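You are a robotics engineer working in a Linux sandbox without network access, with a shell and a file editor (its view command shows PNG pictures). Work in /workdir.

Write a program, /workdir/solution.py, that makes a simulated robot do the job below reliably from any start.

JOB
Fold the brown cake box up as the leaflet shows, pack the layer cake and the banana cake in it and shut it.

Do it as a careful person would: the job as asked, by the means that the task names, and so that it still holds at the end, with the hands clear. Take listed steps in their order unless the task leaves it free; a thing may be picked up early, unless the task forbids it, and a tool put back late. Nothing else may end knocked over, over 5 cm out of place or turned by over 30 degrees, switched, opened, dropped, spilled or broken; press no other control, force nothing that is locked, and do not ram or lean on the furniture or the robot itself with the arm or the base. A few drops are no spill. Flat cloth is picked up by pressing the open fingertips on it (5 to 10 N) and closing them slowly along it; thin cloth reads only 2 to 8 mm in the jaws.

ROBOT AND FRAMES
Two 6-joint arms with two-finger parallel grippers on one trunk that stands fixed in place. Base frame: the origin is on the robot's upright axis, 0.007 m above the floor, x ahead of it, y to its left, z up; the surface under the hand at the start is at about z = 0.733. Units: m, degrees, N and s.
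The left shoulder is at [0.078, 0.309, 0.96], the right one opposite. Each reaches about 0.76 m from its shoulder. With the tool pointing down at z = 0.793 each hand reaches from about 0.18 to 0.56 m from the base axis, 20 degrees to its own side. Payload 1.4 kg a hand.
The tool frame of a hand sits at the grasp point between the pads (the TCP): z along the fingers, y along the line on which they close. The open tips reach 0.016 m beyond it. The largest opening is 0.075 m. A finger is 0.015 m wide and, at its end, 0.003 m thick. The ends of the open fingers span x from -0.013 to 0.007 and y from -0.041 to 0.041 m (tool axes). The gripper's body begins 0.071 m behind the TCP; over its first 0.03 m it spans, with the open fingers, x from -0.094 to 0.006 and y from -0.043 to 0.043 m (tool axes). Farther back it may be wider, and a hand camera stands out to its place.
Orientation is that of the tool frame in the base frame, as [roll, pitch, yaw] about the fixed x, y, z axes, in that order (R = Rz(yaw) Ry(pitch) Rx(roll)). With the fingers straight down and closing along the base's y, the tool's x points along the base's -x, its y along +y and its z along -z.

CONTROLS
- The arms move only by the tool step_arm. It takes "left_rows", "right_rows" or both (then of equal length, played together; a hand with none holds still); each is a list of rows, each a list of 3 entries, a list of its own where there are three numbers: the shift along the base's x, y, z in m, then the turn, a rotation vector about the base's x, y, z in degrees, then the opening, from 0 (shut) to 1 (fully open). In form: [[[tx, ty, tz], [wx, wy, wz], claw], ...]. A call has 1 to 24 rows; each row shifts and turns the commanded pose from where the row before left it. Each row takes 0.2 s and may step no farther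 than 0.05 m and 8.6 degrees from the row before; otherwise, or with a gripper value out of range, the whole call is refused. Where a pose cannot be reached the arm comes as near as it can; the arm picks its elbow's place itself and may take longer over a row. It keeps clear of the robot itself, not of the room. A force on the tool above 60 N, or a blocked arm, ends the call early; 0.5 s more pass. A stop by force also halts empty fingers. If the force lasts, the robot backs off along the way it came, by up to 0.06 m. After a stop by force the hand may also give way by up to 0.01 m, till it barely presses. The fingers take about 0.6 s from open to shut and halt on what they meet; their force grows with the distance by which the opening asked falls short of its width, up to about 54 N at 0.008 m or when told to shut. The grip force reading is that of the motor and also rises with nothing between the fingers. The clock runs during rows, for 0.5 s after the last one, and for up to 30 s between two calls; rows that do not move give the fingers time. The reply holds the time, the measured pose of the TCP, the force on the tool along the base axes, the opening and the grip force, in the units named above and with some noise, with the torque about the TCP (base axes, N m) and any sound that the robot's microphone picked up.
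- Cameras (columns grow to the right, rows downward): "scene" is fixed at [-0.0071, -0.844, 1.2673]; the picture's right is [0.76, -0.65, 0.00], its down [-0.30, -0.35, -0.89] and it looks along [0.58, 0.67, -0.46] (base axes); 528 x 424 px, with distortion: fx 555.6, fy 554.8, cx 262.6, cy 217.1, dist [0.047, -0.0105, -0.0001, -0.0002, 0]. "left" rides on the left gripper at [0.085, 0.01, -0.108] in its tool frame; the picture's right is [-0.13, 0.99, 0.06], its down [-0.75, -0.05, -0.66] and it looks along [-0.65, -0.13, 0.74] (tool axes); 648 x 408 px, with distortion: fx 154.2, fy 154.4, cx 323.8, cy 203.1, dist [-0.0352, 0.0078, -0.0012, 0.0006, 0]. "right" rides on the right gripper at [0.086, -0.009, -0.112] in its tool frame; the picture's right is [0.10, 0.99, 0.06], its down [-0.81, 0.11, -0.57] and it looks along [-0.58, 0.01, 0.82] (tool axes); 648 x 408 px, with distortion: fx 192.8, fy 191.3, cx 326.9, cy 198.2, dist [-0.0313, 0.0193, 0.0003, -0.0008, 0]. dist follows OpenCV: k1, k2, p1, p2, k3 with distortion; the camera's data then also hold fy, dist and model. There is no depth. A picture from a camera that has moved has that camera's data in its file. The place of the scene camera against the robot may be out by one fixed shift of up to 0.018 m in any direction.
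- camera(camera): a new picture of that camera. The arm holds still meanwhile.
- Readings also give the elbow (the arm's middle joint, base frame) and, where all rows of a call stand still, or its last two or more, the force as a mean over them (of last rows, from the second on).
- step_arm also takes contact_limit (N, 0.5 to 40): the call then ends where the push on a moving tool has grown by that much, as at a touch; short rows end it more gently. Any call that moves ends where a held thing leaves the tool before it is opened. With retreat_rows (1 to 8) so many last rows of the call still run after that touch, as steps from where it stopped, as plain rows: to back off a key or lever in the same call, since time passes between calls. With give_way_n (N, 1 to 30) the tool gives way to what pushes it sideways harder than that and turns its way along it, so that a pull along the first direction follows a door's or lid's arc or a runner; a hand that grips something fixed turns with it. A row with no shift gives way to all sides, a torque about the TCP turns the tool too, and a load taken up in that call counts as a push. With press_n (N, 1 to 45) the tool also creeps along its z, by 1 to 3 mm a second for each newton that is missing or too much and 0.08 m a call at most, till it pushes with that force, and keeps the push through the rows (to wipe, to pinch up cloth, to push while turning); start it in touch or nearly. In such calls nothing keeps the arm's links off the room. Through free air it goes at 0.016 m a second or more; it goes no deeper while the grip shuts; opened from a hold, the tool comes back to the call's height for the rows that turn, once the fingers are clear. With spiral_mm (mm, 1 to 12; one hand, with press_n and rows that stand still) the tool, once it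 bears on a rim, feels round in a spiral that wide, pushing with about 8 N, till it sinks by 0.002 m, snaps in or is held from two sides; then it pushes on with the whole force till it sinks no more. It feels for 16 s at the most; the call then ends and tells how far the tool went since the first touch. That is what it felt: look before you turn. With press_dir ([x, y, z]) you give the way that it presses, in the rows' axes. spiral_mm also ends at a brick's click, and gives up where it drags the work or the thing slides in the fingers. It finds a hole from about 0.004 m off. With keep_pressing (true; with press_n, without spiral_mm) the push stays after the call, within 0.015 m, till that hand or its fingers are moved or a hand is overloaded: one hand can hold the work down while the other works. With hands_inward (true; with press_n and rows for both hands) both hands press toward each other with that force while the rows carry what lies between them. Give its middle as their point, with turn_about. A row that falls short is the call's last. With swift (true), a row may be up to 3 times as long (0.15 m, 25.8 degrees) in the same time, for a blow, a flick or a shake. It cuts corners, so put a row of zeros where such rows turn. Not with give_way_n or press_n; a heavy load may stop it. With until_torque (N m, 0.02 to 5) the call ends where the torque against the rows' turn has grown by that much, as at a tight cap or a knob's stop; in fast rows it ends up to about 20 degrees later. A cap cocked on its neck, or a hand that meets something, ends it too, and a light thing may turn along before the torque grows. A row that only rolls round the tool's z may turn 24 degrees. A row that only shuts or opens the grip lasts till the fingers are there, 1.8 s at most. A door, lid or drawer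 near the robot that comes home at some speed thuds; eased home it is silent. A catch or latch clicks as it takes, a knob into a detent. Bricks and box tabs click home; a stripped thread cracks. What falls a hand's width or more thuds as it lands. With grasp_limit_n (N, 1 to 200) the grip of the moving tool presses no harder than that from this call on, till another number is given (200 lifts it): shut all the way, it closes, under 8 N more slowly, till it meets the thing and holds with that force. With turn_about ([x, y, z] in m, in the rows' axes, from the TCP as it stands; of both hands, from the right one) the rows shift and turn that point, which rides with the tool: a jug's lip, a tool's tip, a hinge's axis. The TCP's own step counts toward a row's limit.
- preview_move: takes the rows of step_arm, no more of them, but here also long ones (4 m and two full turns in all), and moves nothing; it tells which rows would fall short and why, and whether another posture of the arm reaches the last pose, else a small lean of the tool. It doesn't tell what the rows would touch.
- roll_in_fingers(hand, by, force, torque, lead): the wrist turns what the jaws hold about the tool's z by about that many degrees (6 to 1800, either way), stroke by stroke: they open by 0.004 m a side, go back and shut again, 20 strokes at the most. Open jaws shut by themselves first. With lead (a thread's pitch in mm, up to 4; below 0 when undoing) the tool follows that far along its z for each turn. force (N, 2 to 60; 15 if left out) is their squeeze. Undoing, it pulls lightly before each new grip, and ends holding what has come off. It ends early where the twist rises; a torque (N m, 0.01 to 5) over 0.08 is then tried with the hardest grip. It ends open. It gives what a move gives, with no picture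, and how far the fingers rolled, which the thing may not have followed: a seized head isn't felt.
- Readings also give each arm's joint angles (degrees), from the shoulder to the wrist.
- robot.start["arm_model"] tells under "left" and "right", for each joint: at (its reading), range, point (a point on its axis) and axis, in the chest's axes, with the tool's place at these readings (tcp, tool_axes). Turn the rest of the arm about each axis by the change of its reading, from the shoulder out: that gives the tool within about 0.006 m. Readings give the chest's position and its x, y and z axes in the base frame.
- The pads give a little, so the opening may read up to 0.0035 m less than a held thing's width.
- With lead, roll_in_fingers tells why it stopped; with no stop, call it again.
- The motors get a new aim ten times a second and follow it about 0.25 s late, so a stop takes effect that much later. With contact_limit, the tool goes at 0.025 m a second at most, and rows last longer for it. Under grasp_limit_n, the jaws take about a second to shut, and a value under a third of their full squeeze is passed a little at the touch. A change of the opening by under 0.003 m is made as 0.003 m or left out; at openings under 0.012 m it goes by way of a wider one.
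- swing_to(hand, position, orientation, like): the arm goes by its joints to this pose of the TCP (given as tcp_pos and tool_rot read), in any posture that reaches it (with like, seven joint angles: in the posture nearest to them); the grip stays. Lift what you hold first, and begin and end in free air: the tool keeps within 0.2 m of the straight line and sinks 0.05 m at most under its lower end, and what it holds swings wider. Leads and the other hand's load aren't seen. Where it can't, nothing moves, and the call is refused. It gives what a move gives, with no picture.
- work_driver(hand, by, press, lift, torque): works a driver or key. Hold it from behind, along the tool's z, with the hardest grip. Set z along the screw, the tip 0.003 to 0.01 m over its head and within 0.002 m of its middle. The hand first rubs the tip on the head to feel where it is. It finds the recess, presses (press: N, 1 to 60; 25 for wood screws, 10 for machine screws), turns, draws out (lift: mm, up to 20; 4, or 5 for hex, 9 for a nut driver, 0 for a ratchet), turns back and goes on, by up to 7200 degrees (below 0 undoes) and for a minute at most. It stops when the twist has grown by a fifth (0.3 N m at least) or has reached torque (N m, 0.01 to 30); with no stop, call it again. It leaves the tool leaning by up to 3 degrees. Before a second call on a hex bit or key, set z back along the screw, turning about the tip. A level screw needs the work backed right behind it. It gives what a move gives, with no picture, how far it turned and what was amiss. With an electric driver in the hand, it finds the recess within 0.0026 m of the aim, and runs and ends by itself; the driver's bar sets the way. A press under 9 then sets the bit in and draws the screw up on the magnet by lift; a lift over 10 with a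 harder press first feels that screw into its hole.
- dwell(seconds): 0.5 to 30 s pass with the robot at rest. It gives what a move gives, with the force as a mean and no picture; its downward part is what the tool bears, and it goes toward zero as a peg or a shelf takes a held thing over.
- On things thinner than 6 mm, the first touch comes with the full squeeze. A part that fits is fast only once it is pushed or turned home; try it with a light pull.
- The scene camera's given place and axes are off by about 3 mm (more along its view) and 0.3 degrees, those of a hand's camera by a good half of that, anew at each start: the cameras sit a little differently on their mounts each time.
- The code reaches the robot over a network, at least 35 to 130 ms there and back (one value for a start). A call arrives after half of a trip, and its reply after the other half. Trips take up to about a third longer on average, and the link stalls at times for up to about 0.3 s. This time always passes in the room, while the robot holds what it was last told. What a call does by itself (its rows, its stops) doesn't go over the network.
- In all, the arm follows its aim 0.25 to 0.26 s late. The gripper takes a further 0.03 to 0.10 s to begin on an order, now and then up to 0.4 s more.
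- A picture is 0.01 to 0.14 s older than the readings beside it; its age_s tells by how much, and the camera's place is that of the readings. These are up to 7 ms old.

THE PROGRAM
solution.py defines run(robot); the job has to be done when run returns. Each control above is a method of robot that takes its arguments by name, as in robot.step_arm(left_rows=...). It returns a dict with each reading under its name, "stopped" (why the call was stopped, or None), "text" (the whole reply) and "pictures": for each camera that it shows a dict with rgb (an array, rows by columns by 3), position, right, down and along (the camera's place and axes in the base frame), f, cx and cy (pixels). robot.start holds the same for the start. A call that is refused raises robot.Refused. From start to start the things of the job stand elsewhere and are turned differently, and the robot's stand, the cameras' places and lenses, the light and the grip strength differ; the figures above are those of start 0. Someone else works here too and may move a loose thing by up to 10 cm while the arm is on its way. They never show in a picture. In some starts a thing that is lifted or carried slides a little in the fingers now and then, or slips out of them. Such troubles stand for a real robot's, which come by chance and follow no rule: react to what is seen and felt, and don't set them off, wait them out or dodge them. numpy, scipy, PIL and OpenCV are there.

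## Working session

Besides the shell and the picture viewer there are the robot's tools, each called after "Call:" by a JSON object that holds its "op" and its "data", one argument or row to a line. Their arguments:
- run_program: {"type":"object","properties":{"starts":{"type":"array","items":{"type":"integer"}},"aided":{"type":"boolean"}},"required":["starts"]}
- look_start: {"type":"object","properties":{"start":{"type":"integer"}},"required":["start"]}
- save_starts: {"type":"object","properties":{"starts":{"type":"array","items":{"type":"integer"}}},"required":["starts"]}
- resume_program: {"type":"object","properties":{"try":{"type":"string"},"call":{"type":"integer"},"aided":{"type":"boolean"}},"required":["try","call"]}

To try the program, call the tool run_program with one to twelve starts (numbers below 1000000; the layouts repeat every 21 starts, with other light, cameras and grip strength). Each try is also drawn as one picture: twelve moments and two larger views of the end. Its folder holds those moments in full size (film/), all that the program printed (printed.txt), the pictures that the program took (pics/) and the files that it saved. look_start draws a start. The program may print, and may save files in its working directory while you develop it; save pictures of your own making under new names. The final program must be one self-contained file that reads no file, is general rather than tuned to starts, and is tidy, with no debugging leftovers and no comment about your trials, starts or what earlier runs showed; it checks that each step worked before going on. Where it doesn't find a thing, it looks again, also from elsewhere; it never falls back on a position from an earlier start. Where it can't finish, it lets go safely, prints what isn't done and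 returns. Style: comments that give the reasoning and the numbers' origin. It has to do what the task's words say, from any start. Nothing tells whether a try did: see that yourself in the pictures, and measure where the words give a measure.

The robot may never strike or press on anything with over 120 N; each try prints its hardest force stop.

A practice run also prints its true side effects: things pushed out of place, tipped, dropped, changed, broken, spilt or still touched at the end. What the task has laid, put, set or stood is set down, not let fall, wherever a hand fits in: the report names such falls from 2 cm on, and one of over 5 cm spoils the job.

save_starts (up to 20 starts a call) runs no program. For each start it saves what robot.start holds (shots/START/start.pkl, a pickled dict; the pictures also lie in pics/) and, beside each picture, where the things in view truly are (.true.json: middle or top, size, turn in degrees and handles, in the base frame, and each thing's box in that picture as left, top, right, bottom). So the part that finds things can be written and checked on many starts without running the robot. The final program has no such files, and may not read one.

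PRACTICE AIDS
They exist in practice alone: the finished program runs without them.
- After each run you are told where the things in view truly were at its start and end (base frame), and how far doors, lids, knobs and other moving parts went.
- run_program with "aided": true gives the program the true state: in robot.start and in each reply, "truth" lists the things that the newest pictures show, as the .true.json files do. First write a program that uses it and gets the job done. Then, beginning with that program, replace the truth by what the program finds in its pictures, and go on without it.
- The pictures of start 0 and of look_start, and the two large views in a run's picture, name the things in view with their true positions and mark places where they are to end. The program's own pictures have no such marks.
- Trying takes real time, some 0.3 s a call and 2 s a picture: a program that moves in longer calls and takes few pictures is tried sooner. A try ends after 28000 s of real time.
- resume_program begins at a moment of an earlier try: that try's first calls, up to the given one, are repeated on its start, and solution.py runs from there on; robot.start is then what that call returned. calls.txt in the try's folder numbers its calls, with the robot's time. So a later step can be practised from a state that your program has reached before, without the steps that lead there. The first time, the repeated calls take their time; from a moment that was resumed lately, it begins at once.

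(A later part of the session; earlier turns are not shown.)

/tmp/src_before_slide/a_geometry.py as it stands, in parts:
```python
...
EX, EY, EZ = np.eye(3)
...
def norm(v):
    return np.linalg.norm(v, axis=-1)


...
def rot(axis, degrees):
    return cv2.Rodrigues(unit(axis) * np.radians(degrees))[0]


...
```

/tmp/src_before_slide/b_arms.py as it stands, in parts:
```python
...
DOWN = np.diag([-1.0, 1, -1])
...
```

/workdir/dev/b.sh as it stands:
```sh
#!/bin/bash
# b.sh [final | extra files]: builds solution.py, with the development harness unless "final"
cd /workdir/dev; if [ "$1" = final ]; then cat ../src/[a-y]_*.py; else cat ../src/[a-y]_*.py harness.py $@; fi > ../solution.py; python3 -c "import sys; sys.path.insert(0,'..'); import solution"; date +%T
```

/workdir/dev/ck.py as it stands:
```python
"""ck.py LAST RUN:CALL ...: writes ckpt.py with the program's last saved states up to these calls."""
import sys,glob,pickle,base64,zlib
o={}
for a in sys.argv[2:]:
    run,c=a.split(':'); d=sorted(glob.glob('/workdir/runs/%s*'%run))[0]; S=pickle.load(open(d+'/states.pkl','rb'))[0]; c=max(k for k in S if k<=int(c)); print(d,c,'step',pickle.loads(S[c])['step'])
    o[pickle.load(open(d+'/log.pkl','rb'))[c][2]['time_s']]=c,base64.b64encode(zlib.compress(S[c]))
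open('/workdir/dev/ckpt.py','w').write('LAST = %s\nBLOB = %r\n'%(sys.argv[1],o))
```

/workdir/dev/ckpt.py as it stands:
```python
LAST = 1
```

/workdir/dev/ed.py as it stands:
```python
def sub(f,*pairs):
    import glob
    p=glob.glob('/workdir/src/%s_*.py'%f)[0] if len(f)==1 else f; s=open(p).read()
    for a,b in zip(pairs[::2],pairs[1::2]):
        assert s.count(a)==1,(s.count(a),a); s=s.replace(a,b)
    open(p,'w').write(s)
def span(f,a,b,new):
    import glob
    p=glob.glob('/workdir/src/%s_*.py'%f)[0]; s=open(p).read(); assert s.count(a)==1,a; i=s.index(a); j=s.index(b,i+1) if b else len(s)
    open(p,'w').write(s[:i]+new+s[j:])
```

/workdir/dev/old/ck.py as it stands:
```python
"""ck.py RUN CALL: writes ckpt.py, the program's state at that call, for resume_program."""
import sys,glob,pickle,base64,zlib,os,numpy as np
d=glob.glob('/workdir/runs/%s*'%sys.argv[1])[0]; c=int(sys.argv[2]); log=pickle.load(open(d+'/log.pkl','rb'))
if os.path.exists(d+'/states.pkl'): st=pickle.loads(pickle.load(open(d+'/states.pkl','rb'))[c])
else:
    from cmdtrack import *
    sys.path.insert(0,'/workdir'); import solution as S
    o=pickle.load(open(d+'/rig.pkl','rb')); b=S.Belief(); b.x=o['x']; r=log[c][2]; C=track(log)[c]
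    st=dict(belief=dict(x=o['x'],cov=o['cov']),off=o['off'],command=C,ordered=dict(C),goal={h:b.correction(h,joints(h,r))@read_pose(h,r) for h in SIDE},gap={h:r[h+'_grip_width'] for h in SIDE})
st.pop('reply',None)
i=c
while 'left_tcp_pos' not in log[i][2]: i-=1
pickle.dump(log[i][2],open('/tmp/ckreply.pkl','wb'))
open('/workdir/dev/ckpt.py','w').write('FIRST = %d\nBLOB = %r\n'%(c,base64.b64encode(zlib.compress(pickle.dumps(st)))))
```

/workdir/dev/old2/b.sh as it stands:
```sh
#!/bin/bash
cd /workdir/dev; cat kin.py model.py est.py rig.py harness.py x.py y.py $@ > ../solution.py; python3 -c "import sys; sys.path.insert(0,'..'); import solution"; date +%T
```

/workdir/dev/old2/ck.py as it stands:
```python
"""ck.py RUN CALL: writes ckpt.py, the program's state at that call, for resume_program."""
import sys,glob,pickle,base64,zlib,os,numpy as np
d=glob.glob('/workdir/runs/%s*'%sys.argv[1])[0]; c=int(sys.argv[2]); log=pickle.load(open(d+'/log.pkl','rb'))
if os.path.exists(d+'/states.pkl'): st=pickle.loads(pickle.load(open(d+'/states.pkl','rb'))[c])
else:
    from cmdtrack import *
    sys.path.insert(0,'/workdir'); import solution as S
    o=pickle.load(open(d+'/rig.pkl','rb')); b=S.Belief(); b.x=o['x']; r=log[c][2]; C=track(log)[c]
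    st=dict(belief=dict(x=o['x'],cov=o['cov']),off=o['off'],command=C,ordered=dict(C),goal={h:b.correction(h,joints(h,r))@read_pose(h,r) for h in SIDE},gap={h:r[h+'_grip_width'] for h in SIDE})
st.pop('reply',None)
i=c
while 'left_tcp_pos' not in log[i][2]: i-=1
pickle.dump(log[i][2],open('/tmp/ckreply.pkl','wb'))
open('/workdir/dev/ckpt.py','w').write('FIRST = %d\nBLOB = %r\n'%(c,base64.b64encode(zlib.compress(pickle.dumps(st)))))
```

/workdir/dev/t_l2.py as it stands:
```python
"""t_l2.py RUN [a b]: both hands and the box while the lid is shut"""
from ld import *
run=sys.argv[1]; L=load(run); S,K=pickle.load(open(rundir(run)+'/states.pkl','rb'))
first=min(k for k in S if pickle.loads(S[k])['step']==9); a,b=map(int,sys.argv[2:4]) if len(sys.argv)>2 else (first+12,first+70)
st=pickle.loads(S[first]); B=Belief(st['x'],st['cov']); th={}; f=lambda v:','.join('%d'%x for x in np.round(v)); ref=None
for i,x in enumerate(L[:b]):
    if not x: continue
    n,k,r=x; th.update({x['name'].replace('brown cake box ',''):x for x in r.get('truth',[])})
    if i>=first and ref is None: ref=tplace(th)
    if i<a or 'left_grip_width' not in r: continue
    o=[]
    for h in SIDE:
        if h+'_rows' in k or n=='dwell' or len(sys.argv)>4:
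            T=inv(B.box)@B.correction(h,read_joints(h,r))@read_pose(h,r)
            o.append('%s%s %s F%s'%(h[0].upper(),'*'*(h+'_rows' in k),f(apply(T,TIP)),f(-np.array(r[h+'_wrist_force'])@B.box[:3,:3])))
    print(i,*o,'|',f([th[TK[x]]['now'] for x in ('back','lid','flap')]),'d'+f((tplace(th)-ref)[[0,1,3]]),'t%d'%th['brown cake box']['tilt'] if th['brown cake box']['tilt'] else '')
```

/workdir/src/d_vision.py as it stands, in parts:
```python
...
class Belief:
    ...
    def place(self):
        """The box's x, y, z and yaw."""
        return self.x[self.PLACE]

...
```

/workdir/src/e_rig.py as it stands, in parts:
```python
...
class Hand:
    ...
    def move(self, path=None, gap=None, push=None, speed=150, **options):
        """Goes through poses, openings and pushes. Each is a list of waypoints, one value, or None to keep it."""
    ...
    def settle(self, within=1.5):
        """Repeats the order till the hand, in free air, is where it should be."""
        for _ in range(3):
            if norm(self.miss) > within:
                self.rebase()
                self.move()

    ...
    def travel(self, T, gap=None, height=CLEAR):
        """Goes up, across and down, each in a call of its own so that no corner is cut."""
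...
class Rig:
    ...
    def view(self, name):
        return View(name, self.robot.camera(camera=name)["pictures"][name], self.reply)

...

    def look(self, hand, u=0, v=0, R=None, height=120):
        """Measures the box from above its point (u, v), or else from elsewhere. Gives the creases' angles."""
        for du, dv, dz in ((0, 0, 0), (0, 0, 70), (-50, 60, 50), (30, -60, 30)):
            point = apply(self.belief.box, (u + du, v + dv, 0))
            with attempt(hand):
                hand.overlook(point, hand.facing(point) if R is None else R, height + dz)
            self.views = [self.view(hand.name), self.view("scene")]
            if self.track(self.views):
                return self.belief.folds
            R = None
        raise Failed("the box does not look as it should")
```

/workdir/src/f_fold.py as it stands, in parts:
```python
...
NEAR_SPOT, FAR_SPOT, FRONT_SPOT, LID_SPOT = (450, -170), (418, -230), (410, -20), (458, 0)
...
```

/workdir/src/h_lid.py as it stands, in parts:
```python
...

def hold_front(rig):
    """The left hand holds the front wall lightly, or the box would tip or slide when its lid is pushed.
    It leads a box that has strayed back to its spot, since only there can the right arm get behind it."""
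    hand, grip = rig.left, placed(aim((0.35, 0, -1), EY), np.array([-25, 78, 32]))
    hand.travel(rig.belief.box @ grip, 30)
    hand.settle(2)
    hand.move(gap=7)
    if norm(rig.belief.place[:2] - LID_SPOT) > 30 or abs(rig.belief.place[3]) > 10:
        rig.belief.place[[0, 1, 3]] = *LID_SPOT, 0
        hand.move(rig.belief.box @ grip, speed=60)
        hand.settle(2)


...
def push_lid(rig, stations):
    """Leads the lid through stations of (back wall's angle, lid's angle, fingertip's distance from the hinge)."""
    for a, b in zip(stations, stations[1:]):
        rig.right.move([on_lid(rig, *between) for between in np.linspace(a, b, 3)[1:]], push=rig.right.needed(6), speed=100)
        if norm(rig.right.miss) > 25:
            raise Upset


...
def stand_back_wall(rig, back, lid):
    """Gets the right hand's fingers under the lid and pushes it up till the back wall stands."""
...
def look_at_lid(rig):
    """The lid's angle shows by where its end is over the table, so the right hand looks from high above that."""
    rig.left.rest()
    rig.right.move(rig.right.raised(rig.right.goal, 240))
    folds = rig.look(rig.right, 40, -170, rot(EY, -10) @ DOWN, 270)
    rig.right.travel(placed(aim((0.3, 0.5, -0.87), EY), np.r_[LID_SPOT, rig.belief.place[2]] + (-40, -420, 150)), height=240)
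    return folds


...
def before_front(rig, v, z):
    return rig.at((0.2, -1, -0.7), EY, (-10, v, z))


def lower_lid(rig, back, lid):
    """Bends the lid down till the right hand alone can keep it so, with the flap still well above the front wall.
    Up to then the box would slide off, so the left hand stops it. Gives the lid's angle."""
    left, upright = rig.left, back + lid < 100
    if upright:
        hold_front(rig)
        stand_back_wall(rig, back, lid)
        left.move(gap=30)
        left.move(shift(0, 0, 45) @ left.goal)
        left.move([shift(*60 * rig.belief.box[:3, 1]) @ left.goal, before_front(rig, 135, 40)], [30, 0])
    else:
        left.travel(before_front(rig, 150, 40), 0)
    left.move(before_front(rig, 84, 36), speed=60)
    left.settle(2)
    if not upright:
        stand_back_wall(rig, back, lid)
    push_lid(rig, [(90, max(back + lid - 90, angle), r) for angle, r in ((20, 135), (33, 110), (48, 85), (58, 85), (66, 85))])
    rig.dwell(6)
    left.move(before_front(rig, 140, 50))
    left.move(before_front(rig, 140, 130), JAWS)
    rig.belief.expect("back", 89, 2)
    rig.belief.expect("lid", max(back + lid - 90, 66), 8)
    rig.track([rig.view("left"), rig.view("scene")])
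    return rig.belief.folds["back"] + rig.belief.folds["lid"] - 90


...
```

```bash
cd /workdir/dev; ./py t_l2.py 091_start67 | cut -c1-120
```

```text
957 L* -34,77,29 F1,0,0 | 41,4,66 d0,0,0 
958 L* -34,77,31 F1,-1,0 | 41,4,66 d0,0,0 
959 L* -32,77,31 F-1,1,0 | 41,4,66 d0,0,0 
960 L* -32,77,31 F-1,1,0 | 40,4,66 d0,-2,0 
961 R* -50,-422,260 F2,-3,4 | 40,4,66 d0,-2,0 
962 R* -18,-294,272 F-6,4,-2 | 40,4,66 d0,-2,0 
963 R* -16,-294,131 F0,0,-2 | 40,4,66 d0,-2,0 
964 R* -16,-223,128 F-2,3,0 | 42,4,66 d0,-2,0 
965 R* -17,-199,147 F-2,2,0 | 50,4,66 d0,-2,0 
966 R* -18,-156,171 F-3,2,0 | 64,6,66 d0,-2,0 
967 R* -17,-94,185 F4,1,2 | 82,9,66 d0,-2,0 
968 R* -16,-40,184 F6,4,0 | 90,19,66 d0,-2,0 
969 L -32,77,31 F-2,0,0 R -16,-40,184 F2,2,0 | 90,19,66 d0,-2,0 
970 L* -32,76,32 F-1,1,0 | 90,15,66 d1,7,-1 
971 L* -32,76,77 F-4,2,2 | 90,15,66 d1,7,-1 
972 L* -16,132,43 F5,3,-3 | 90,15,66 d1,8,-1 
973 L* -14,85,41 F1,-2,-1 | 90,17,66 d2,3,0 
974 L* -18,82,34 F0,-3,-1 | 90,18,66 d2,0,0 
975 L* -18,82,33 F-5,-2,2 | 90,18,66 d2,0,0 
976 L* -18,82,34 F0,-2,1 | 90,18,66 d2,0,0 
977 R* -14,-21,159 F3,1,-3 | 90,31,66 d2,0,0 
978 R* -14,-19,120 F4,0,-1 | 90,45,66 d2,0,0 
979 R* -16,-12,105 F-1,1,-3 | 90,55,66 d2,0,0 
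980 R* -20,-6,87 F-4,-1,-2 | 90,69,66 d-2,-3,0 
981 L -18,82,33 F1,0,0 R -20,-7,87 F0,0,-2 | 90,69,66 d-2,-3,0 
982 L* -19,132,51 F3,2,0 | 90,69,66 d-2,-3,0 
983 L* -20,134,131 F6,3,1 | 90,69,66 d-2,-3,0 
986 L* -3,38,132 F10,-6,2 | 90,69,66 d-2,-3,0 
987 L* 2,44,132 F2,0,1 | 90,69,66 d-2,-3,0 
988 L* 9,42,111 F-2,2,-2 | 90,69,66 d-2,-3,0 
989 R* 5,-117,41 F2,1,-3 | 85,64,66 d-2,-3,0 
990 R* 7,-91,41 F1,1,0 | 85,64,66 d-2,-3,0 
991 R* 7,-90,41 F-1,0,-1 | 85,64,66 d-2,-3,0 
992 L* 8,37,118 F0,-1,-1 | 85,62,70 d-2,-2,0 
993 R* 7,-90,41 F-1,-1,1 | 85,62,70 d-2,-2,0 
994 L* 6,35,112 F-10,5,-1 | 85,64,81 d-2,-2,1 
995 R* 5,-90,40 F1,1,-1 | 85,64,81 d-3,-2,1 
996 L* 5,33,112 F7,-5,1 | 85,64,91 d-3,-2,1 
997 R* 5,-90,40 F-1,2,-3 | 85,64,91 d-3,-2,1 
998 L* 4,29,112 F-2,-1,-1 | 84,64,100 d-3,-2,1 
999 R* 5,-89,40 F5,3,-1 | 84,64,100 d-3,-2,1 
1000 L* 3,27,113 F5,-5,-1 | 84,64,103 d-4,-1,2 
1001 R* 5,-89,40 F-3,3,0 | 84,64,103 d-4,-1,2 
1002 L* 3,30,102 F-6,0,-2 | 85,69,109 d-4,-2,2 
1003 R* 5,-89,40 F-1,4,-2 | 85,69,110 d-4,-2,2 
1004 L* 3,34,89 F-1,-2,-1 | 86,74,108 d-4,-2,2 
1005 R* 5,-88,40 F0,3,-2 | 86,74,108 d-4,-2,2 
1006 L* 3,37,79 F-8,-1,1 | 86,78,108 d-4,-2,2 
1007 R* 4,-88,39 F1,3,-2 | 86,78,108 d-4,-2,2 
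1008 L* 4,39,70 F-4,-1,1 | 87,81,105 d-3,-2,1 
1009 R* 4,-87,40 F-2,3,-1 | 87,81,106 d-4,-1,1 
1010 L* 4,41,65 F1,-1,-3 | 87,83,106 d-3,-1,1 
1011 L* 6,47,63 F2,-2,1 | 87,83,96 d-3,3,0 
1012 L* 5,51,62 F7,-5,0 | 87,86,92 d-3,5,0 
1013 L* 6,60,63 F0,1,-1 | 87,88,91 d-4,10,0 
1014 L* 6,60,64 F5,-4,0 | 88,91,89 d-4,10,0 
```

```bash
cd /workdir/dev; ./py t_l2.py 091_start45 908 936 | cut -c1-120; sed -n 1,140p ../src/f_fold.py
```

```text
908 L* -21,73,32 F0,1,0 | 41,4,65 d0,0,0 
909 L* -21,73,33 F-5,4,-1 | 40,4,65 d0,-5,0 
910 R* -38,-427,259 F-1,0,2 | 40,4,65 d0,-5,0 
911 R* -11,-296,272 F-6,5,-2 | 40,4,65 d0,-5,0 
912 R* -10,-294,130 F0,2,-2 | 40,4,65 d0,-5,0 
913 R* -11,-226,127 F1,-1,2 | 42,4,65 d0,-5,0 
914 R* -10,-201,146 F-2,1,2 | 50,4,65 d0,-5,0 
915 R* -9,-158,174 F-1,1,3 | 64,6,65 d0,-5,0 
916 R* -9,-95,187 F-2,1,0 | 82,9,65 d0,-5,0 
917 R* -5,-46,183 F0,2,-1 | 90,18,65 d0,-5,0 
918 L -21,74,32 F-2,1,0 R -5,-46,183 F2,1,0 | 90,18,65 d0,-5,0 
919 L* -22,75,31 F-1,1,0 | 90,14,65 d1,6,0 
920 L* -19,74,76 F-3,2,2 | 86,12,65 d1,23,-1 
921 L* -3,131,44 F6,1,-3 | 68,10,65 d5,88,-2 
922 L* -3,81,35 F-3,-1,-1 | 68,10,65 d5,88,-2 
923 L* -6,79,34 F-3,0,1 | 68,10,65 d5,88,-2 
924 L* -6,79,34 F-1,0,1 | 68,10,65 d5,88,-2 
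925 L* -8,79,35 F1,0,1 | 68,10,65 d5,88,-2 
926 R* -7,-28,150 F4,1,-1 | 71,10,65 d5,91,-2 
927 R* -9,-26,112 F1,1,-2 | 70,10,65 d5,91,-2 
928 R* -8,-17,101 F1,2,-2 | 73,10,65 d5,91,-2 
929 R* -7,-11,90 F-1,1,-1 | 76,10,65 d5,91,-2 
930 L -8,79,35 F1,-1,0 R -7,-12,90 F1,2,0 | 75,10,65 d5,91,-2 
931 L* -6,134,53 F1,1,2 | 60,8,65 d6,121,-1 
932 L* -6,134,133 F1,1,2 | 60,8,65 d6,121,-1 
935 L* 13,137,170 F-2,1,0 | 60,8,65 d6,122,-1 


# ---------------------------------------------------------------- folding

# Fingers that point down reach about 480 from their arm's foot, less than the blank spans. So the box is slid between
# spots: out where a near crease is well on the table, in for the far ones, and midway between the arms for the front.
NEAR_SPOT, FAR_SPOT, FRONT_SPOT, LID_SPOT = (450, -170), (418, -230), (410, -20), (458, 0)


def find_box(rig):
    views = [View(name, rig.reply["pictures"][name], rig.reply) for name in ("scene", "right", "left")]
    for i in tries(4, "the flat box is not to be seen clearly"):
        if belief := find_blank(views):
            rig.belief = belief
            if calibrate(rig):
                return
        for hand in rig.hands:
            point = np.array([400, (-250, -120, -380)[i % 3] + 350 * (hand is rig.left), 0.0])
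            hand.overlook(point, hand.facing(point), 200)
        views = [rig.view(name) for name in ("scene", "right", "left")]


def calibrate(rig):
    """Each hand pictures the blank in postures that move every joint, which pins its errors down. Gives whether it did."""
    def learn(camera):
        fit, (share,) = rig.belief.fitted([rig.view(camera)], WIDE)
        rig.belief = fit if share > FITS else rig.belief
        return share > FITS

    postures = [(0, -10, 0, 150, 60), (75, -5, 25, 90, 40), (50, -25, -25, 120, 50), (0, -30, 0, 110, 20),
                (-75, -5, -25, 90, 40), (-50, -25, 25, 80, 80), (0, 15, 0, 80, 100)]
    for hand in rig.hands:
        hand.goal = hand.tool
    rig.right.rest()
    watched = learn("scene")
    for hand in rig.hands:
        fits = 0
        for yaw, pitch, roll, height, back in postures:
            point = rig.belief.place[:3] + (0, 90 * SIDE[hand.name], height)
            poses = [pose(hand.facing(point, yaw, pitch, roll), point + d * hand.facing(point)[:, 0]) for d in range(back, 400, 10)]
            hand.move(next((T for T in poses if hand.room(T) > 4), max(poses, key=hand.room)), speed=200)
            fits += learn(hand.name)
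        hand.rest()
        if fits < 4:
            return False
    # Had the blank been moved meanwhile, its move would have gone into the arms' errors.
    if watched and not learn("scene"):
        return False
    rig.belief.freeze()
    return True


class Crease:
    """A hand at a crease that lies on the table, with its jaws closing across it.

    Places are `out` from the crease and `z` above it; `tilt` leans the fingertips outward. The inner finger stands on
    the fixed side and pins the blank, while the outer finger works the panel.
    """
    # How to land on a flat panel: tilt, leeway beside its edge, inward pull. The first tilt is the card's thickness over
    # the open jaws, and has to be right within about 1.3 degrees. The edge needs a squeeze of about 13 N, but a slick
    # inner finger slips at 9; a pull makes up the rest. It drags the blank on a slick table, so it waits for misses.
    LANDINGS = (-2.3, 4, 0), (-3.4, 5, 0), (-2.3, 7, 4), (-4.6, 4, 5), (-2.3, 9, 10), (-1.2, 6, 7)

    def __init__(self, hand, name, along, length):
        self.hand, self.rig, self.length, self.span = hand, hand.rig, length, min(JAWS, length + 22)
        _, at, axis, _ = PANELS[name]
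        self.frame = pose(np.column_stack([np.cross(EZ, axis), -axis, EZ]), at + np.abs(axis) * along)
        self.inward = -(self.rig.belief.box @ self.frame)[:3, 0]
        self.room, self.way = max((hand.room(*[self.pose(tilt, out, 0, TIP, way) for tilt in (0, 28) for out in (-20, 20)]), way)
                                  for way in (1, -1))

    def pose(self, tilt, out, z, at=TIP, way=None):
        R = aim((sind(tilt), 0, -cosd(tilt)), (way or self.way) * EX)
        return self.rig.belief.box @ self.frame @ placed(R, np.array([out, 0, z]), at)

    def inner(self, tilt, out, z, gap):
        return self.pose(tilt, out, z, fingertip(-self.way, gap))

    def outer(self, tilt, out, z, gap, up=0):
        return self.pose(tilt, out, z, fingertip(self.way, gap, up))

    def look(self, out):
        """Low angles show best from beyond the panel's edge, upright ones from inside. The camera is 85 beside the tool."""
        T = self.pose(0, out, 0) @ shift(-45, 0, 0)
        return self.rig.look(self.hand, *apply(inv(self.rig.belief.box), T[:3, 3])[:2], T[:3, :3])

    def straddle(self, tilt, out):
        """Brings the outer finger down beside the panel's edge."""
        self.hand.travel(self.outer(tilt, out, 6, self.span), self.span)
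        self.hand.settle()

    def stroke(self, seconds, misses):
        """Lifts a flat panel, which has nothing to grip: the outer finger takes its edge by friction and rocks up."""
        hand, length, span = self.hand, self.length, self.span
        tilt, leeway, pull = self.LANDINGS[misses % len(self.LANDINGS)]
        pull = min(pull, self.rig.traction)
        extra = pull * (self.inward - 0.6 * EZ)
        self.straddle(tilt, length + leeway)
        hand.contact = fingertip(-self.way, span - 25)
        hand.move(self.outer(tilt, length + leeway, 0, span), push=[NONE, (extra[2] - 32) * EZ])
        hand.contact = fingertip(-self.way, span - 7)
        hand.move(self.inner(tilt, length + leeway + 3 - span, 3, span - leeway - 2), 0, extra - 32 * EZ, grasp_limit_n=16)
        gap = max(hand.width, length)
        hand.move([self.inner(tilt, length - gap, 3, gap) for tilt in np.linspace(5, 28, 5)],
                  push=[share * extra - 32 * EZ for share in (1, 1, 0.8, 0.5, 0.1)])  # the leaning wrist bears no more
        if pull and hand.miss @ self.inward < -25:
            self.rig.traction = pull / 2
        self.rig.dwell(seconds)
        # The jaws open before the push ends, or the panel would spring the blank away.
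        hand.gap = width = max(hand.width, 40)
        out = length - gap
        hand.move([self.inner(28, out, 3, width), self.inner(28, out, 3, width + 5), self.inner(28, out + 4, 5, JAWS), self.inner(28, out + 10, 45, JAWS)],
                  [width + 3, width + 6, JAWS, JAWS], [-25 * EZ, -14 * EZ, NONE, NONE], grasp_limit_n=200)

    def stand_up(self, angle):
        """Levers a lifted panel upright between the closing jaws. The inner finger climbs the panel against a push,
        and that makes the squeeze by which the outer one takes the edge along. The steeper, the less push it takes."""
        hand, length = self.hand, self.length
        self.straddle(-2.3, length + 4)
        hand.move(self.outer(0, length * cosd(angle) + 1, 3, length + 6), length + 6, -13 * EZ)
        up = length * sind(angle) - 3  # where the edge meets the outer finger, and stays
        angles = np.linspace(angle, 90, 12)
        gaps = list((up * cosd(angles) + CARD) / sind(angles))
        hand.move([self.outer(0, length * cosd(a) + CARD / 2 * sind(a), length * sind(a), gap, up) for a, gap in zip(angles, gaps)],
                  gaps, [-np.interp(a, (35, 65, 90), (13, 4, 2.5)) * EZ for a in angles], speed=60)

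    def bend(self, held, seconds):
        """Shuts the jaws on a standing panel and turns it about its crease."""
        hand = self.hand
        hand.move(gap=0)
        out, _, z = apply(inv(self.rig.belief.box @ self.frame) @ hand.tool, TIP)
        arc = [self.pose(tilt, out - z * sind(tilt), z * cosd(tilt)) for tilt in np.linspace(0, held - 90, int(held - 80) // 9)]
        hand.move(arc, push=-2.5 * EZ)  # enough to keep the crease on the table
        self.rig.dwell(seconds)
        hand.move(arc[-2::-1])
        hand.move(self.inner(0, out, z, 40), 40, NONE, speed=20)  # slowly, as the jaws follow late

    def press_over(self, angle, held, force, misses):
        """Folds a standing panel far over and holds it there, so that it springs back less."""
        # The farther in the inner finger stands, the longer the outer one's lever can be at a tilt of 28 degrees.
```

```bash
cd /workdir/dev; sed -n 140,430p ../src/f_fold.py
```

```text
        # The farther in the inner finger stands, the longer the outer one's lever can be at a tilt of 28 degrees.
        hand, pin = self.hand, min(60, JAWS - 9 - self.length * cosd(angle))
        lever, pull = 0.49 * pin, min(2.75 * misses, 0.55 * self.rig.traction)

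        def pinned(tilt, gap):
            return self.inner(tilt, -pin, 3, gap), gap

        def folded(a):
            reach = pin + lever * cosd(a) + CARD / 2 * sind(a), lever * sind(a) - CARD / 2 * (1 + cosd(a))
            return pinned(bearing(*reach), np.hypot(*reach))

        hand.travel(self.inner(0, -pin, 8, JAWS), JAWS)
        hand.settle()
        hand.contact = fingertip(-self.way, 50)
        hand.move(*pinned(0, JAWS), push=[NONE, -22 * EZ])
        hand.move(*map(list, zip(*[pinned(0, gap) for gap in np.linspace(JAWS, pin + 4, 5)[1:]])))
        hand.contact = fingertip(-self.way, 30)
        path = [pinned(tilt, pin * cosd(tilt) + 2) for tilt in (7, 14, 21)] + [folded(a) for a in np.linspace(120, held, 5)]
        hand.move(*map(list, zip(*path[:-1])), [share * pull * (self.inward - 0.4 * EZ) - 22 * EZ for share in (0.4, 0.7, 1, 1, 1, 0.9, 0.7)])
        hand.contact = TIP
        hand.move(*path[-1], force * (0.12 * self.inward - EZ))  # straight down, the finger would slide off the slope
        self.rig.dwell(8)
        hand.move(*map(list, zip(*path[::-1], pinned(0, 60))), -22 * EZ)
        hand.move(push=NONE)


def fold_up(rig, name, places, length, least, spot=None, force=25):
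    """Folds a flat panel till it rests at `least` degrees or more, choosing each move by the angle that it has.
    The box is kept on its spot meanwhile: under slick pads it creeps, and the table's edge is near."""
    # Card held for 8 s springs back to 0.64 of the angle, less 7 degrees; under load the hand falls 4 degrees short.
    hand, held = rig.right, (least + 2 + 7) / 0.64 + 4

    def handiest():
        return max((Crease(hand, name, along, length) for along in places), key=lambda crease: min(crease.room, 3.5))

    def measured():
        for _ in range(2):
            low = rig.belief.folds[name] < 45
            if low == (handiest().look(100 if low else -80)[name] < 45):
                break
            rig.belief.expect(name, None, 15)
        return rig.belief.folds[name]

    levered, angle, misses = False, -90, 0
    for _ in tries(20, f"the {name} does not stay up"):
        before, angle = angle, measured()
        if angle >= least:
            return
        misses = 0 if before < 45 < angle else misses + (angle < before + 3)  # a standing panel starts afresh
        if spot:
            slide_box(rig.right, spot)
        crease, levered = handiest(), 21 < angle < 48 and not (levered and angle < 30)
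        with attempt(hand):
            if angle < 30 and not levered:
                rig.belief.expect(name, angle + 10, 10)
                crease.stroke(1, misses)
            elif levered:
                rig.belief.expect(name, 60, 20)
                crease.stand_up(angle - 4)  # a finger that expects the edge too high comes down on top of it
                crease.bend(118, 3)
            elif held < 156 and hand.room(crease.pose(held - 90, -20, 10)) > 3:  # farther over, the hand meets the base
                rig.belief.expect(name, 86, 12)
                hand.travel(crease.pose(0, 0, 24), JAWS)
                crease.bend(held, 8)
                held += 2
            else:
                rig.belief.expect(name, 88, 12)
                crease.press_over(angle, held + 4, force, misses)
                held = min(168, held + 2)
        for ear in (child for child in CREASES if PANELS[child][0] == name):
            rig.belief.expect(ear, None, 8)  # the table bends the ears back while their side rises


def slide_box(hand, spot):
    """Slides the box square to the robot onto a spot, by its upright near side."""
    rig, v, allowance = hand.rig, 55 if hand.name == "left" else -20, np.zeros(2)
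    for i in tries(6, "the box does not slide into reach"):
        miss = rig.belief.place[:2] - spot
        if norm(miss) < 12 and abs(rig.belief.place[3]) < max(4, 1.5 * i):
            return
        if i:  # most of a slide's miss would come again
            allowance = np.clip(allowance - 0.6 * miss, -10, 10)
        start, target = rig.belief.box, lying(*spot + allowance, rig.belief.place[2], 0)

        def grip(way):
            return placed(aim(-EZ, way * EX), np.array([-HALF_U, v, 14]))

        G = grip(hand.way_round(lambda way: [start @ grip(way), target @ grip(way)]))
        with attempt(hand):
            hand.travel(start @ G, JAWS)
            hand.move(gap=0)
            hand.move([blend(start, target, t) @ shift(0, 0, 3) @ G for t in (0.25, 0.5, 0.75, 1)], speed=80)
            hand.move(push=hand.needed(4))
            hand.move(shift(-17, 0, 0) @ hand.goal, 44, NONE, speed=20)  # as the side springs out, it shoves the box after the inner finger
            rig.belief.place[[0, 1, 3]] = *spot, 0
        rig.look(hand, 0, v - 20)


def hold(hand, u, v, force):
    """Pins the blank with shut fingers that lean away from the other hand."""
    side = SIDE[hand.name]
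    hand.travel(hand.rig.at((0.2, -0.7 * side, -1), side * EX, (u, v, 17)), 0)
    hand.move(shift(0, 0, -12) @ hand.goal, push=-2 * EZ, speed=15)  # stiff fingers on card make a hard knock
    hand.move(push=-force * EZ)


def fold_ear(hand, name):
    """Grips an ear from above and swings it far enough in to spring back square."""
    rig, su, sv = hand.rig, 1 if "far" in name else -1, 1 if "front" in name else -1
    held = 149 if "front" in name else 154  # a front ear past square would be in the inner wall's way

    def grip(angle, way, radius=47, outward=0):
        along = np.array([-su * sind(angle), sv * cosd(angle), 0])
        across = np.cross(along, EZ)
        return rig.at(-EZ, way * across, (su * HALF_U, sv * EAR_V, 32) + radius * along + su * sv * outward * across)

    for _ in tries(3, f"the {name} cannot be gripped"):
        rig.belief.expect(name, None, 10)
        start = max(0, rig.look(hand, 30 * su, 130 * sv)[name]) + 15
        way = hand.way_round(lambda way: [grip(angle, way) for angle in (start, 80, held)])
        with attempt(hand):
            # Seen edge-on, an ear hardly shows, so the jaws gather it from as far as 40 degrees outward.
            hand.travel(grip(start, way, 40, 16), JAWS)
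            hand.move([grip(start, way, 40, 8), grip(start, way, 40), grip(start, way)], [50, 25, 10])
            hand.move(gap=0)
            if not 1 < hand.width < 7:
                raise Upset
            hand.move([grip(angle, way) for angle in np.linspace(start, held, 18)], push=-3 * EZ)
            rig.dwell(6)
            hand.move([grip(angle, way) for angle in np.linspace(held, 90, 8)], push=NONE)
            hand.move(gap=25)
            return rig.belief.expect(name, 90, 2)


def fold_sides(rig):
    """The near side is finished last: while it still leans out, the hand that bends the far one has room above it."""
    side = (0, -55, 55), 53.4
    fold_up(rig, "near side", *side, 48)
    slide_box(rig.right, FAR_SPOT)
    fold_up(rig, "far side", *side, 84, FAR_SPOT)
    slide_box(rig.right, NEAR_SPOT)
    fold_up(rig, "near side", *side, 84, NEAR_SPOT, force=38)


def fold_ears(rig):
    slide_box(rig.right, FAR_SPOT)
    rig.right.rest()
    hold(rig.left, 0, 175, 15)
    for name in ("far back ear", "near back ear"):
        fold_ear(rig.right, name)
    rig.right.rest()
    make_room(rig)
    slide_box(rig.right, FRONT_SPOT)
    hold(rig.right, 0, -200, 15)
    for name in ("far front ear", "near front ear"):
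        fold_ear(rig.left, name)


class Front:
    """The left hand at the front wall. `curl` is the sum of the two creases of the narrow top."""
    FACE = HALF_V + CARD / 2

    def __init__(self, rig):
        self.rig, self.hand = rig, rig.left
        self.top = Crease(rig.left, "top", -10, 58.7)  # the edge between the two tabs

    @property
    def locked(self):
        """The proof is a click from each of the two tabs."""
        return self.rig.heard.count("click") >= 2

    def pose(self, tilt, v, z, finger):
        return self.rig.at((0, -sind(tilt), -cosd(tilt)), self.top.way * EY, (-5, v, z), finger)

    @staticmethod
    def inner_wall(front, curl, r):
        """The v and z of a point on the inner wall's outer face, r from its crease."""
        return outside("inner", 0, INNER_V + r, front=front, top=curl / 2, inner=curl / 2)[1:]

    def swing_up(self, curl):
        """Slips the fingers under the lifted inner wall and pushes it up; the front wall follows till it meets the ears."""
        hand = self.hand
        hand.travel(self.pose(58, 212, 30, TIP), 0)
        hand.move(self.pose(58, 202, 4, TIP))
        hand.settle()
        hand.move([self.pose(58, v, 1, TIP) for v in (198, 183)], push=-1.5 * EZ, speed=50)
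        for front, r, tilt, gap in ((5, 40, 56, 0), (12, 37, 52, 0), (20, 35, 48, 0), (30, 33, 42, 0), (40, 32, 36, 0), (50, 32, 32, 40),
                                    (60, 32, 32, 75), (70, 32, 32, 75), (80, 32, 32, 75), (88, 32, 32, 75), (90, 32, 32, 75)):
            push, hand.contact = hand.needed(9), fingertip(-self.top.way, gap)
            hand.move(self.pose(tilt, *self.inner_wall(front, curl + (85 - curl) * front / 90, r), hand.contact), gap, push, speed=60)

    def push_up(self):
        """Pushes a front wall that has sprung half open back against the ears, with the outer finger."""
        finger = fingertip(self.top.way, JAWS)
        self.hand.travel(self.pose(42, 150, 33, finger), JAWS, 120)
        self.hand.contact = finger
        self.hand.move([self.pose(42, v, 33, finger) for v in (110, self.FACE)], push=[NONE, -6 * self.rig.belief.box[:3, 1]], speed=60)

    def set_top(self):
        """Backs the front wall with the outer finger and presses the inner one flat on the top's inner edge. That sinks
        the ears and sets the crease that will spring the tabs down; else the inner wall might do all the bending."""
        hand, inward = self.hand, -self.rig.belief.box[:3, 1]
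        # A steeper finger would only press the inner wall onto the ears. Once the inner pad bears the load, the outer
        # finger comes off the wall, or its friction would jam the crease.
        for tilt, gap, z, down in ((42, 58, 30, 0), (56, 46, 26, 0), (63, 36, 24, 4), (63, 36, 22, 28), (57, 44, 15, 28)):
            hand.contact = fingertip(-self.top.way, gap, 6)
            hand.move(self.pose(tilt, self.FACE, z, fingertip(self.top.way, gap)), gap, 6 * inward - down * EZ, speed=40)
        self.rig.dwell(6)
        hand.move(push=NONE)

    def roll_in(self):
        """The inner finger rolls the inner wall down and squeezes its tabs home."""
        hand = self.hand
        for angle, r in ((120, 32), (135, 40), (145, 45), (152, 47), (152, 47)):
            v, z = self.inner_wall(90, angle, r)
            reach = self.FACE - v, max(0, z - 28)
            push, hand.contact = hand.needed(8), fingertip(self.top.way, np.hypot(*reach))
            hand.move(self.pose(bearing(*reach), self.FACE, min(z, 28), hand.contact), np.hypot(*reach), push, speed=40)
        # The tabs rub along the base and have to lift the inner wall by their length. So the squeeze acts at the very
        # bottom, and rocking the jaws keeps their friction from holding the wall down.
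        for z in (12, 3, 3):
            hand.move(self.pose(0, self.FACE, z, fingertip(self.top.way, 33)), 33, hand.needed(25))
        for _ in range(4):
            if hand.width > 3 * CARD + 2:
                self.squeeze(4, 200)
        if not self.locked:  # the tabs stand over their slots, and the slipping pads drag them down
            self.squeeze(20, 14)
            hand.move(push=-30 * EZ)
        hand.move(gap=hand.width + 5, push=NONE, grasp_limit_n=200)
        hand.move(gap=JAWS)

    def squeeze(self, z, force):
        """Takes both walls between the fingertips at a height, and rocks them."""
        hand, poses = self.hand, [self.pose(tilt, self.FACE, z, fingertip(self.top.way, 12)) for tilt in (8, 0)]
        hand.move(gap=23, push=NONE, grasp_limit_n=200)
        hand.move(poses[1])
        for _ in range(3):
            if abs(hand.miss[2]) > 4:
                hand.move(push=hand.needed(12))
        hand.move(gap=0, grasp_limit_n=force)
        hand.move(poses, push=-2 * EZ, speed=30)
        self.rig.dwell(2)

    def press_top(self):
        """Presses on the top, for tabs that stand over their slots. Set askew, the fingers' ends span its width."""
        T = self.rig.at(-EZ, self.top.way * (EX + EY), (-5, 78, WALL))
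        self.hand.travel(shift(0, 0, 12) @ T, 0)
        self.hand.settle()
        self.hand.move(T, push=[-2 * EZ, -30 * EZ], speed=20)
        self.hand.move(push=NONE)


def fold_front(rig):
    work, rig.heard = Front(rig), ""
    for i in tries(12, "the front wall does not lock"):
        folds = work.top.look(90) if rig.belief.folds["front"] < 20 else rig.look(rig.left, -30, 70)
        front, curl = folds["front"], folds["top"] + folds["inner"]
        with attempt(rig.left, rig.right):
            if front > 80:  # it would have sprung open, had its tabs not caught in their slots
                work.press_top()
            else:
                if not rig.right.push.any() or norm(apply(inv(rig.belief.box) @ rig.right.tool, TIP)) > 50:
                    rig.left.rest()
                    hold(rig.right, 0, -20, 22)
                if front < 20 and curl < 10:
                    rig.belief.expect("top", folds["top"] + 4, 6)
                    work.top.stroke(4, max(0, i - 1))
                    continue
                for name, angle, sigma in (("front", 70, 20), ("top", 55, 10), ("inner", 80, 20)):
                    rig.belief.expect(name, angle, sigma)
                work.swing_up(curl) if front < 20 else work.push_up()
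                work.set_top()
                work.roll_in()
        rig.left.rest()
        if work.locked:
            break
        rig.right.rest()
    for name, angle in (("front", 89.5), ("top", 82), ("inner", 97.5)):  # where the slots hold the inner wall
        rig.belief.expect(name, angle, 0.5)


def fold_wings_and_flap(rig):
    # The wings must lean in a little to pass inside the sides. The flap is left short of square: its spring against
    # the front wall is all that keeps the lid shut.
    for end, spot in (("far", FRONT_SPOT), ("near", LID_SPOT)):
        rig.belief.expect(end + " side", None, 3)
        rig.look(rig.right, 0, -40)
        slide_box(rig.right, spot)
        fold_up(rig, end + " wing", [-228], 45.2, max(92, rig.belief.folds[end + " side"] + 3), spot)
    fold_up(rig, "flap", [0], 45.8, 48, LID_SPOT)
```

```bash
cd /workdir/dev; cat ld.py; cat > /tmp/e2.py <<'EOF'
import sys; sys.path.insert(0,'/workdir/dev')
from ed import *
sub('e','def look(self, hand, u=0, v=0, R=None, height=120):','def look(self, hand, u=0, v=0, R=None, height=120, helpers=("scene",)):',
 'self.views = [self.view(hand.name), self.view("scene")]','self.views = [self.view(camera) for camera in (hand.name, *helpers)]')
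sub('h','''so the right hand looks from high above that."""''','''so the right hand looks from high above that.
    Seen edge-on, an open lid could pass for a shut one; but then the left hand sees its face."""''',
 'rot(EY, -10) @ DOWN, 270)','rot(EY, -10) @ DOWN, 270, ("left", "scene"))',
 '''def hold_front(rig):
''','''def strayed(rig):
    return norm(rig.belief.place[:2] - LID_SPOT) > 30 or abs(rig.belief.place[3]) > 10


def hold_front(rig):
''','''    if norm(rig.belief.place[:2] - LID_SPOT) > 30 or abs(rig.belief.place[3]) > 10:
        rig''','''    if strayed(rig):
        rig''','or the box would tip or slide','or the empty box would tip')
span('h','    left, upright = rig.left, back + lid < 100','    push_lid(rig, [(90, max(back + lid - 90, angle), r)','''    left = rig.left
    if back + lid < 100 and strayed(rig):
        hold_front(rig)
        left.move(gap=30)
    left.travel(before_front(rig, 150, 45), 0)
    left.move(before_front(rig, 84, 40), speed=60)
    left.settle(2)
    stand_back_wall(rig, back, lid)
''')
EOF
python3 /tmp/e2.py; ./py ck.py 9 091_start45:896 091_start53:2000 >/dev/null; for r in 091_start45 091_start53 091_start64; do grep -o '^\[[0-9]*\].*#8 done' ../runs/$r/notes.txt | cut -c1-8; done
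```

```text
import glob,pickle,json,sys,time
for f in sorted(glob.glob('/workdir/src/[a-y]_*.py')): exec(compile(open(f).read(),f,'exec'))
np.set_printoptions(precision=1,suppress=True,linewidth=200)
def rundir(run): return sorted(glob.glob('/workdir/runs/%s*'%('' if run=='.' else run)),key=lambda s:int(s.split('/')[-1].split('_')[0]))[-1]
def load(run):
    log=pickle.load(open(rundir(run)+'/log.pkl','rb'))
    for x in log:
        for p in (x[2].get('pictures',{}).values() if x else []):
            if p['rgb'].ndim<3: p['rgb']=cv2.imdecode(p['rgb'],1)
    return log
def reading(log,i):
    while 'left_tcp_pos' not in log[i][2]: i-=1
    return log[i][2]
def sheet(ims,nc=2,name='/tmp/a.png'):
    H=max(i.shape[0] for i in ims); W=max(i.shape[1] for i in ims); nc=min(nc,len(ims)); out=np.zeros((H*((len(ims)+nc-1)//nc),W*nc,3),np.uint8)
    for k,i in enumerate(ims): out[k//nc*H:k//nc*H+i.shape[0],k%nc*W:k%nc*W+i.shape[1]]=i
    cv2.imwrite(name,out)
from common import truth,start,boxframe
import common
TK = {'near side':'right side','far side':'left side','near front ear':'right front ear','far front ear':'left front ear','near back ear':'right back ear','far back ear':'left back ear',
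      'front':'front wall','top':'wall top','inner':'inner wall','back':'back wall','lid':'lid','near wing':'right lid wing','far wing':'left lid wing','flap':'lid flap'}
def tplace(th):
    b = th['brown cake box']; yaw = (b['yaw'] + 360) % 360 - 180
    pts = [(np.array(th[k]['pivot']) - b['centre'], a) for k, a in (('left side', 0), ('front wall', 90), ('right side', 180), ('back wall', 270)) if k in th]
    d = [((bearing(p[0], p[1]) - a - yaw + 180) % 360 - 180) for p, a in pts]
    return np.r_[np.array(b['centre']) * 1000, yaw + np.clip(np.sum(d) / (len(d) + 1),-.5,.5)]
def overlay(b,v,label=''):
    im=np.clip(v.rgb[...,::-1]*(0.55+0.45*v.clear[...,None]),0,255).astype(np.uint8).copy(); T=inv(b.camera(v)); fr=b.frames(b.x)
    for n in PANELS: cv2.polylines(im,[np.int32(16*v.project(apply(T@fr[n],RIMS[n])))],True,(255,120,0),1,cv2.LINE_AA,4)
    for p in b.outline(v,T,fr)[2]: cv2.circle(im,tuple(np.int32(16*p)),16,(0,255,0),-1,cv2.LINE_AA,4)
    if v.name!='scene': im=im[::-1,::-1].copy()
    cv2.putText(im,label,(4,16),0,0.55,(0,255,255),2); return im
[898] CA
[1119] C
[861] CA
```

```bash
cd /workdir/dev; ./py ck.py 9 091_start45:896 091_start53:1117 091_start64:859; ./b.sh ckpt.py
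```

```text
/workdir/runs/091_start45 894 step 8
/workdir/runs/091_start53 1115 step 8
/workdir/runs/091_start64 857 step 8
12:42:28
```

Call:
{"op": "resume_program", "data": {
  "try": "091_start45",
  "call": 894,
  "aided": true
}}

```text
start 45: the program ran to its end; ended at 1457 s after 78 calls; force stops 0; side effects: none; picture: runs/093_start45/film.png
truly, at the start (base frame, m): brown cake box middle [0.466, -0.052, 0.744], turned -165.0 degrees; layer cake middle [0.653, 0.106, 0.759], turned -157.0 degrees; brown cake box inside top [0.467, -0.054, 0.746], turned -165.0 degrees; banana cake middle [0.521, 0.329, 0.759], turned -137.0 degrees; brown cake box right side middle [0.352, -0.083, 0.744], turned to 0.0 degrees (shut 90.0, open 0.0); brown cake box right back ear middle [0.381, -0.187, 0.744], turned to 0.0 degrees (shut 90.0, open 0.0); brown cake box right front ear middle [0.324, 0.02, 0.744], turned to -0.0 degrees (shut 90.0, open 0.0); brown cake box back wall middle [0.495, -0.157, 0.744], turned to -0.0 degrees (shut 90.0, open 0.0); brown cake box front wall middle [0.438, 0.052, 0.744], turned to -0.0 degrees (shut 90.0, open 0.0); brown cake box wall top middle [0.43, 0.081, 0.744], turned to -0.0 degrees (shut 90.0, open 0.0); brown cake box right lid wing middle [0.419, -0.288, 0.744], turned to 0.0 degrees (shut 90.0, open 0.0); brown cake box inner wall middle [0.422, 0.109, 0.744], turned to -0.0 degrees (shut 90.0, open 0.0); brown cake box lid middle [0.522, -0.256, 0.744], turned to 0.0 degrees (shut 90.0, open 0.0); brown cake box left side middle [0.58, -0.021, 0.744], turned to 0.0 degrees (shut 90.0, open 0.0); brown cake box left back ear middle [0.608, -0.125, 0.744], turned to 0.0 degrees (shut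 90.0, open 0.0); brown cake box left front ear middle [0.552, 0.083, 0.744], turned to -0.0 degrees (shut 90.0, open 0.0)
truly, at the end (base frame, m): brown cake box middle [0.449, 0.003, 0.744], turned -180.0 degrees; brown cake box wall top middle [0.449, 0.082, 0.797], turned to 90.5 degrees (shut 90.0, open 0.0); brown cake box front wall middle [0.449, 0.085, 0.771], turned to 89.5 degrees (shut 90.0, open 0.0); brown cake box inner wall middle [0.449, 0.078, 0.771], turned to 88.7 degrees (shut 90.0, open 0.0); brown cake box right side middle [0.358, 0.003, 0.771], turned to 89.7 degrees (shut 90.0, open 0.0); brown cake box right lid wing middle [0.365, -0.001, 0.774], turned to 99.1 degrees (shut 90.0, open 0.0); brown cake box lid middle [0.449, -0.004, 0.795], turned to 94.1 degrees (shut 90.0, open 0.0); brown cake box back wall middle [0.449, -0.079, 0.771], turned to 87.8 degrees (shut 90.0, open 0.0); brown cake box left side middle [0.541, 0.004, 0.771], turned to 89.7 degrees (shut 90.0, open 0.0)
truly, parts that move: brown cake box right side turns from 90 (shut) to 0 (open) degrees: 0 at the start, 0 to 142.3 on the way, 89.7 at the end; brown cake box right back ear turns from 90 (shut) to 0 (open) degrees: 0 at the start, -17 to 153.7 on the way, 89.5 at the end; brown cake box right front ear turns from 90 (shut) to 0 (open) degrees: -0 at the start, -17.1 to 148.1 on the way, 89.6 at the end; brown cake box back wall turns from 90 (shut) to 0 (open) degrees: -0 at the start, -1.1 to 90.5 on the way, 87.8 at the end; brown cake box front wall turns from 90 (shut) to 0 (open) degrees: -0 at the start, -1.5 to 93.8 on the way, 89.5 at the end; brown cake box wall top turns from 90 (shut) to 0 (open) degrees: -0 at the start, -0.1 to 98.1 on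 the way, 90.5 at the end; brown cake box right lid wing turns from 90 (shut) to 0 (open) degrees: 0 at the start, 0 to 166.4 on the way, 99.1 at the end; brown cake box inner wall turns from 90 (shut) to 0 (open) degrees: -0 at the start, -0 to 109.7 on the way, 88.7 at the end
The box is folded, packed and shut.
```

```bash
cd /workdir/dev; sed 's/LEFT //g' ../runs/093_start45/notes.txt | cut -c1-700; ./py t_l2.py 093_start45 908 936 | cut -c1-100
```

```text
[898] <898 96,42 -1,2,0> <898 ban q68 4,0,0> fw=0 #8 done
[970] <904 96,95,96 2,-2,-1> push_lid: BA=90 LI=18 fw=102 () stand_back_wall:  push_lid: fbe=90 LI=70 lay449,-48,762,0 ban448,21,762,0 () <927 84,100 0,1,-1> (BA=88 LI=94 FL=86 box449,3,744,0 lay445,-36,762,0 ban444,33,762,0) tuck_flap:  <968 92,91,99 0,-1,0 BA~93 FL~74>  #9 done
[972] END  cpu 3
908 L* -4,144,46 F5,0,-2 | 41,4,65 d0,0,0 
909 L* -6,79,41 F2,0,0 | 40,4,65 d0,-2,0 
910 R* -39,-428,258 F1,-1,3 | 40,4,65 d0,-2,0 
911 R* -11,-295,272 F3,-3,1 | 40,4,65 d0,-2,0 
912 R* -10,-294,131 F1,1,-2 | 40,4,65 d0,-2,0 
913 R* -10,-225,128 F-4,3,1 | 42,4,65 d0,-2,0 
914 R* -9,-201,147 F-4,3,1 | 50,4,65 d0,-2,0 
915 R* -9,-158,173 F-6,2,2 | 64,6,65 d0,-2,0 
916 R* -8,-95,186 F-3,1,0 | 82,9,65 d0,-2,0 
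917 R* -6,-46,182 F3,2,2 | 90,18,65 d0,-2,0 
918 L -6,79,41 F0,-1,0 R -6,-46,182 F2,2,0 | 90,18,65 d0,-2,0 
919 R* -4,-25,159 F0,1,-4 | 90,31,65 d0,-2,0 
920 R* -4,-21,122 F-1,0,-3 | 90,44,65 d0,-2,0 
921 R* -6,-14,103 F0,1,-2 | 90,57,65 d-1,-3,0 
922 R* -10,-12,86 F0,1,-4 | 90,70,65 d-5,-9,1 
923 L -6,79,41 F1,-1,-1 R -10,-12,86 F0,0,-3 | 90,70,65 d-5,-9,1 
924 L* -5,135,47 F1,1,2 | 90,70,65 d-5,-9,1 
925 L* -3,134,128 F1,1,2 | 90,70,65 d-5,-9,0 
928 L* 3,38,130 F9,-5,2 | 90,70,65 d-5,-9,0 
929 L* 7,35,106 F9,-5,1 | 90,70,65 d-5,-10,0 
930 R* 3,-123,43 F4,2,-2 | 86,67,65 d-9,-12,0 
931 R* 6,-99,42 F1,2,-2 | 86,66,68 d-9,-10,1 
932 R* 7,-97,41 F2,1,-2 | 86,66,70 d-8,-8,1 
933 L* 6,30,116 F7,-4,0 | 86,63,73 d-8,-8,1 
934 R* 7,-95,41 F-1,1,0 | 86,63,76 d-8,-6,2 
935 L* 7,29,112 F-8,3,-1 | 85,65,87 d-8,-6,2 
```

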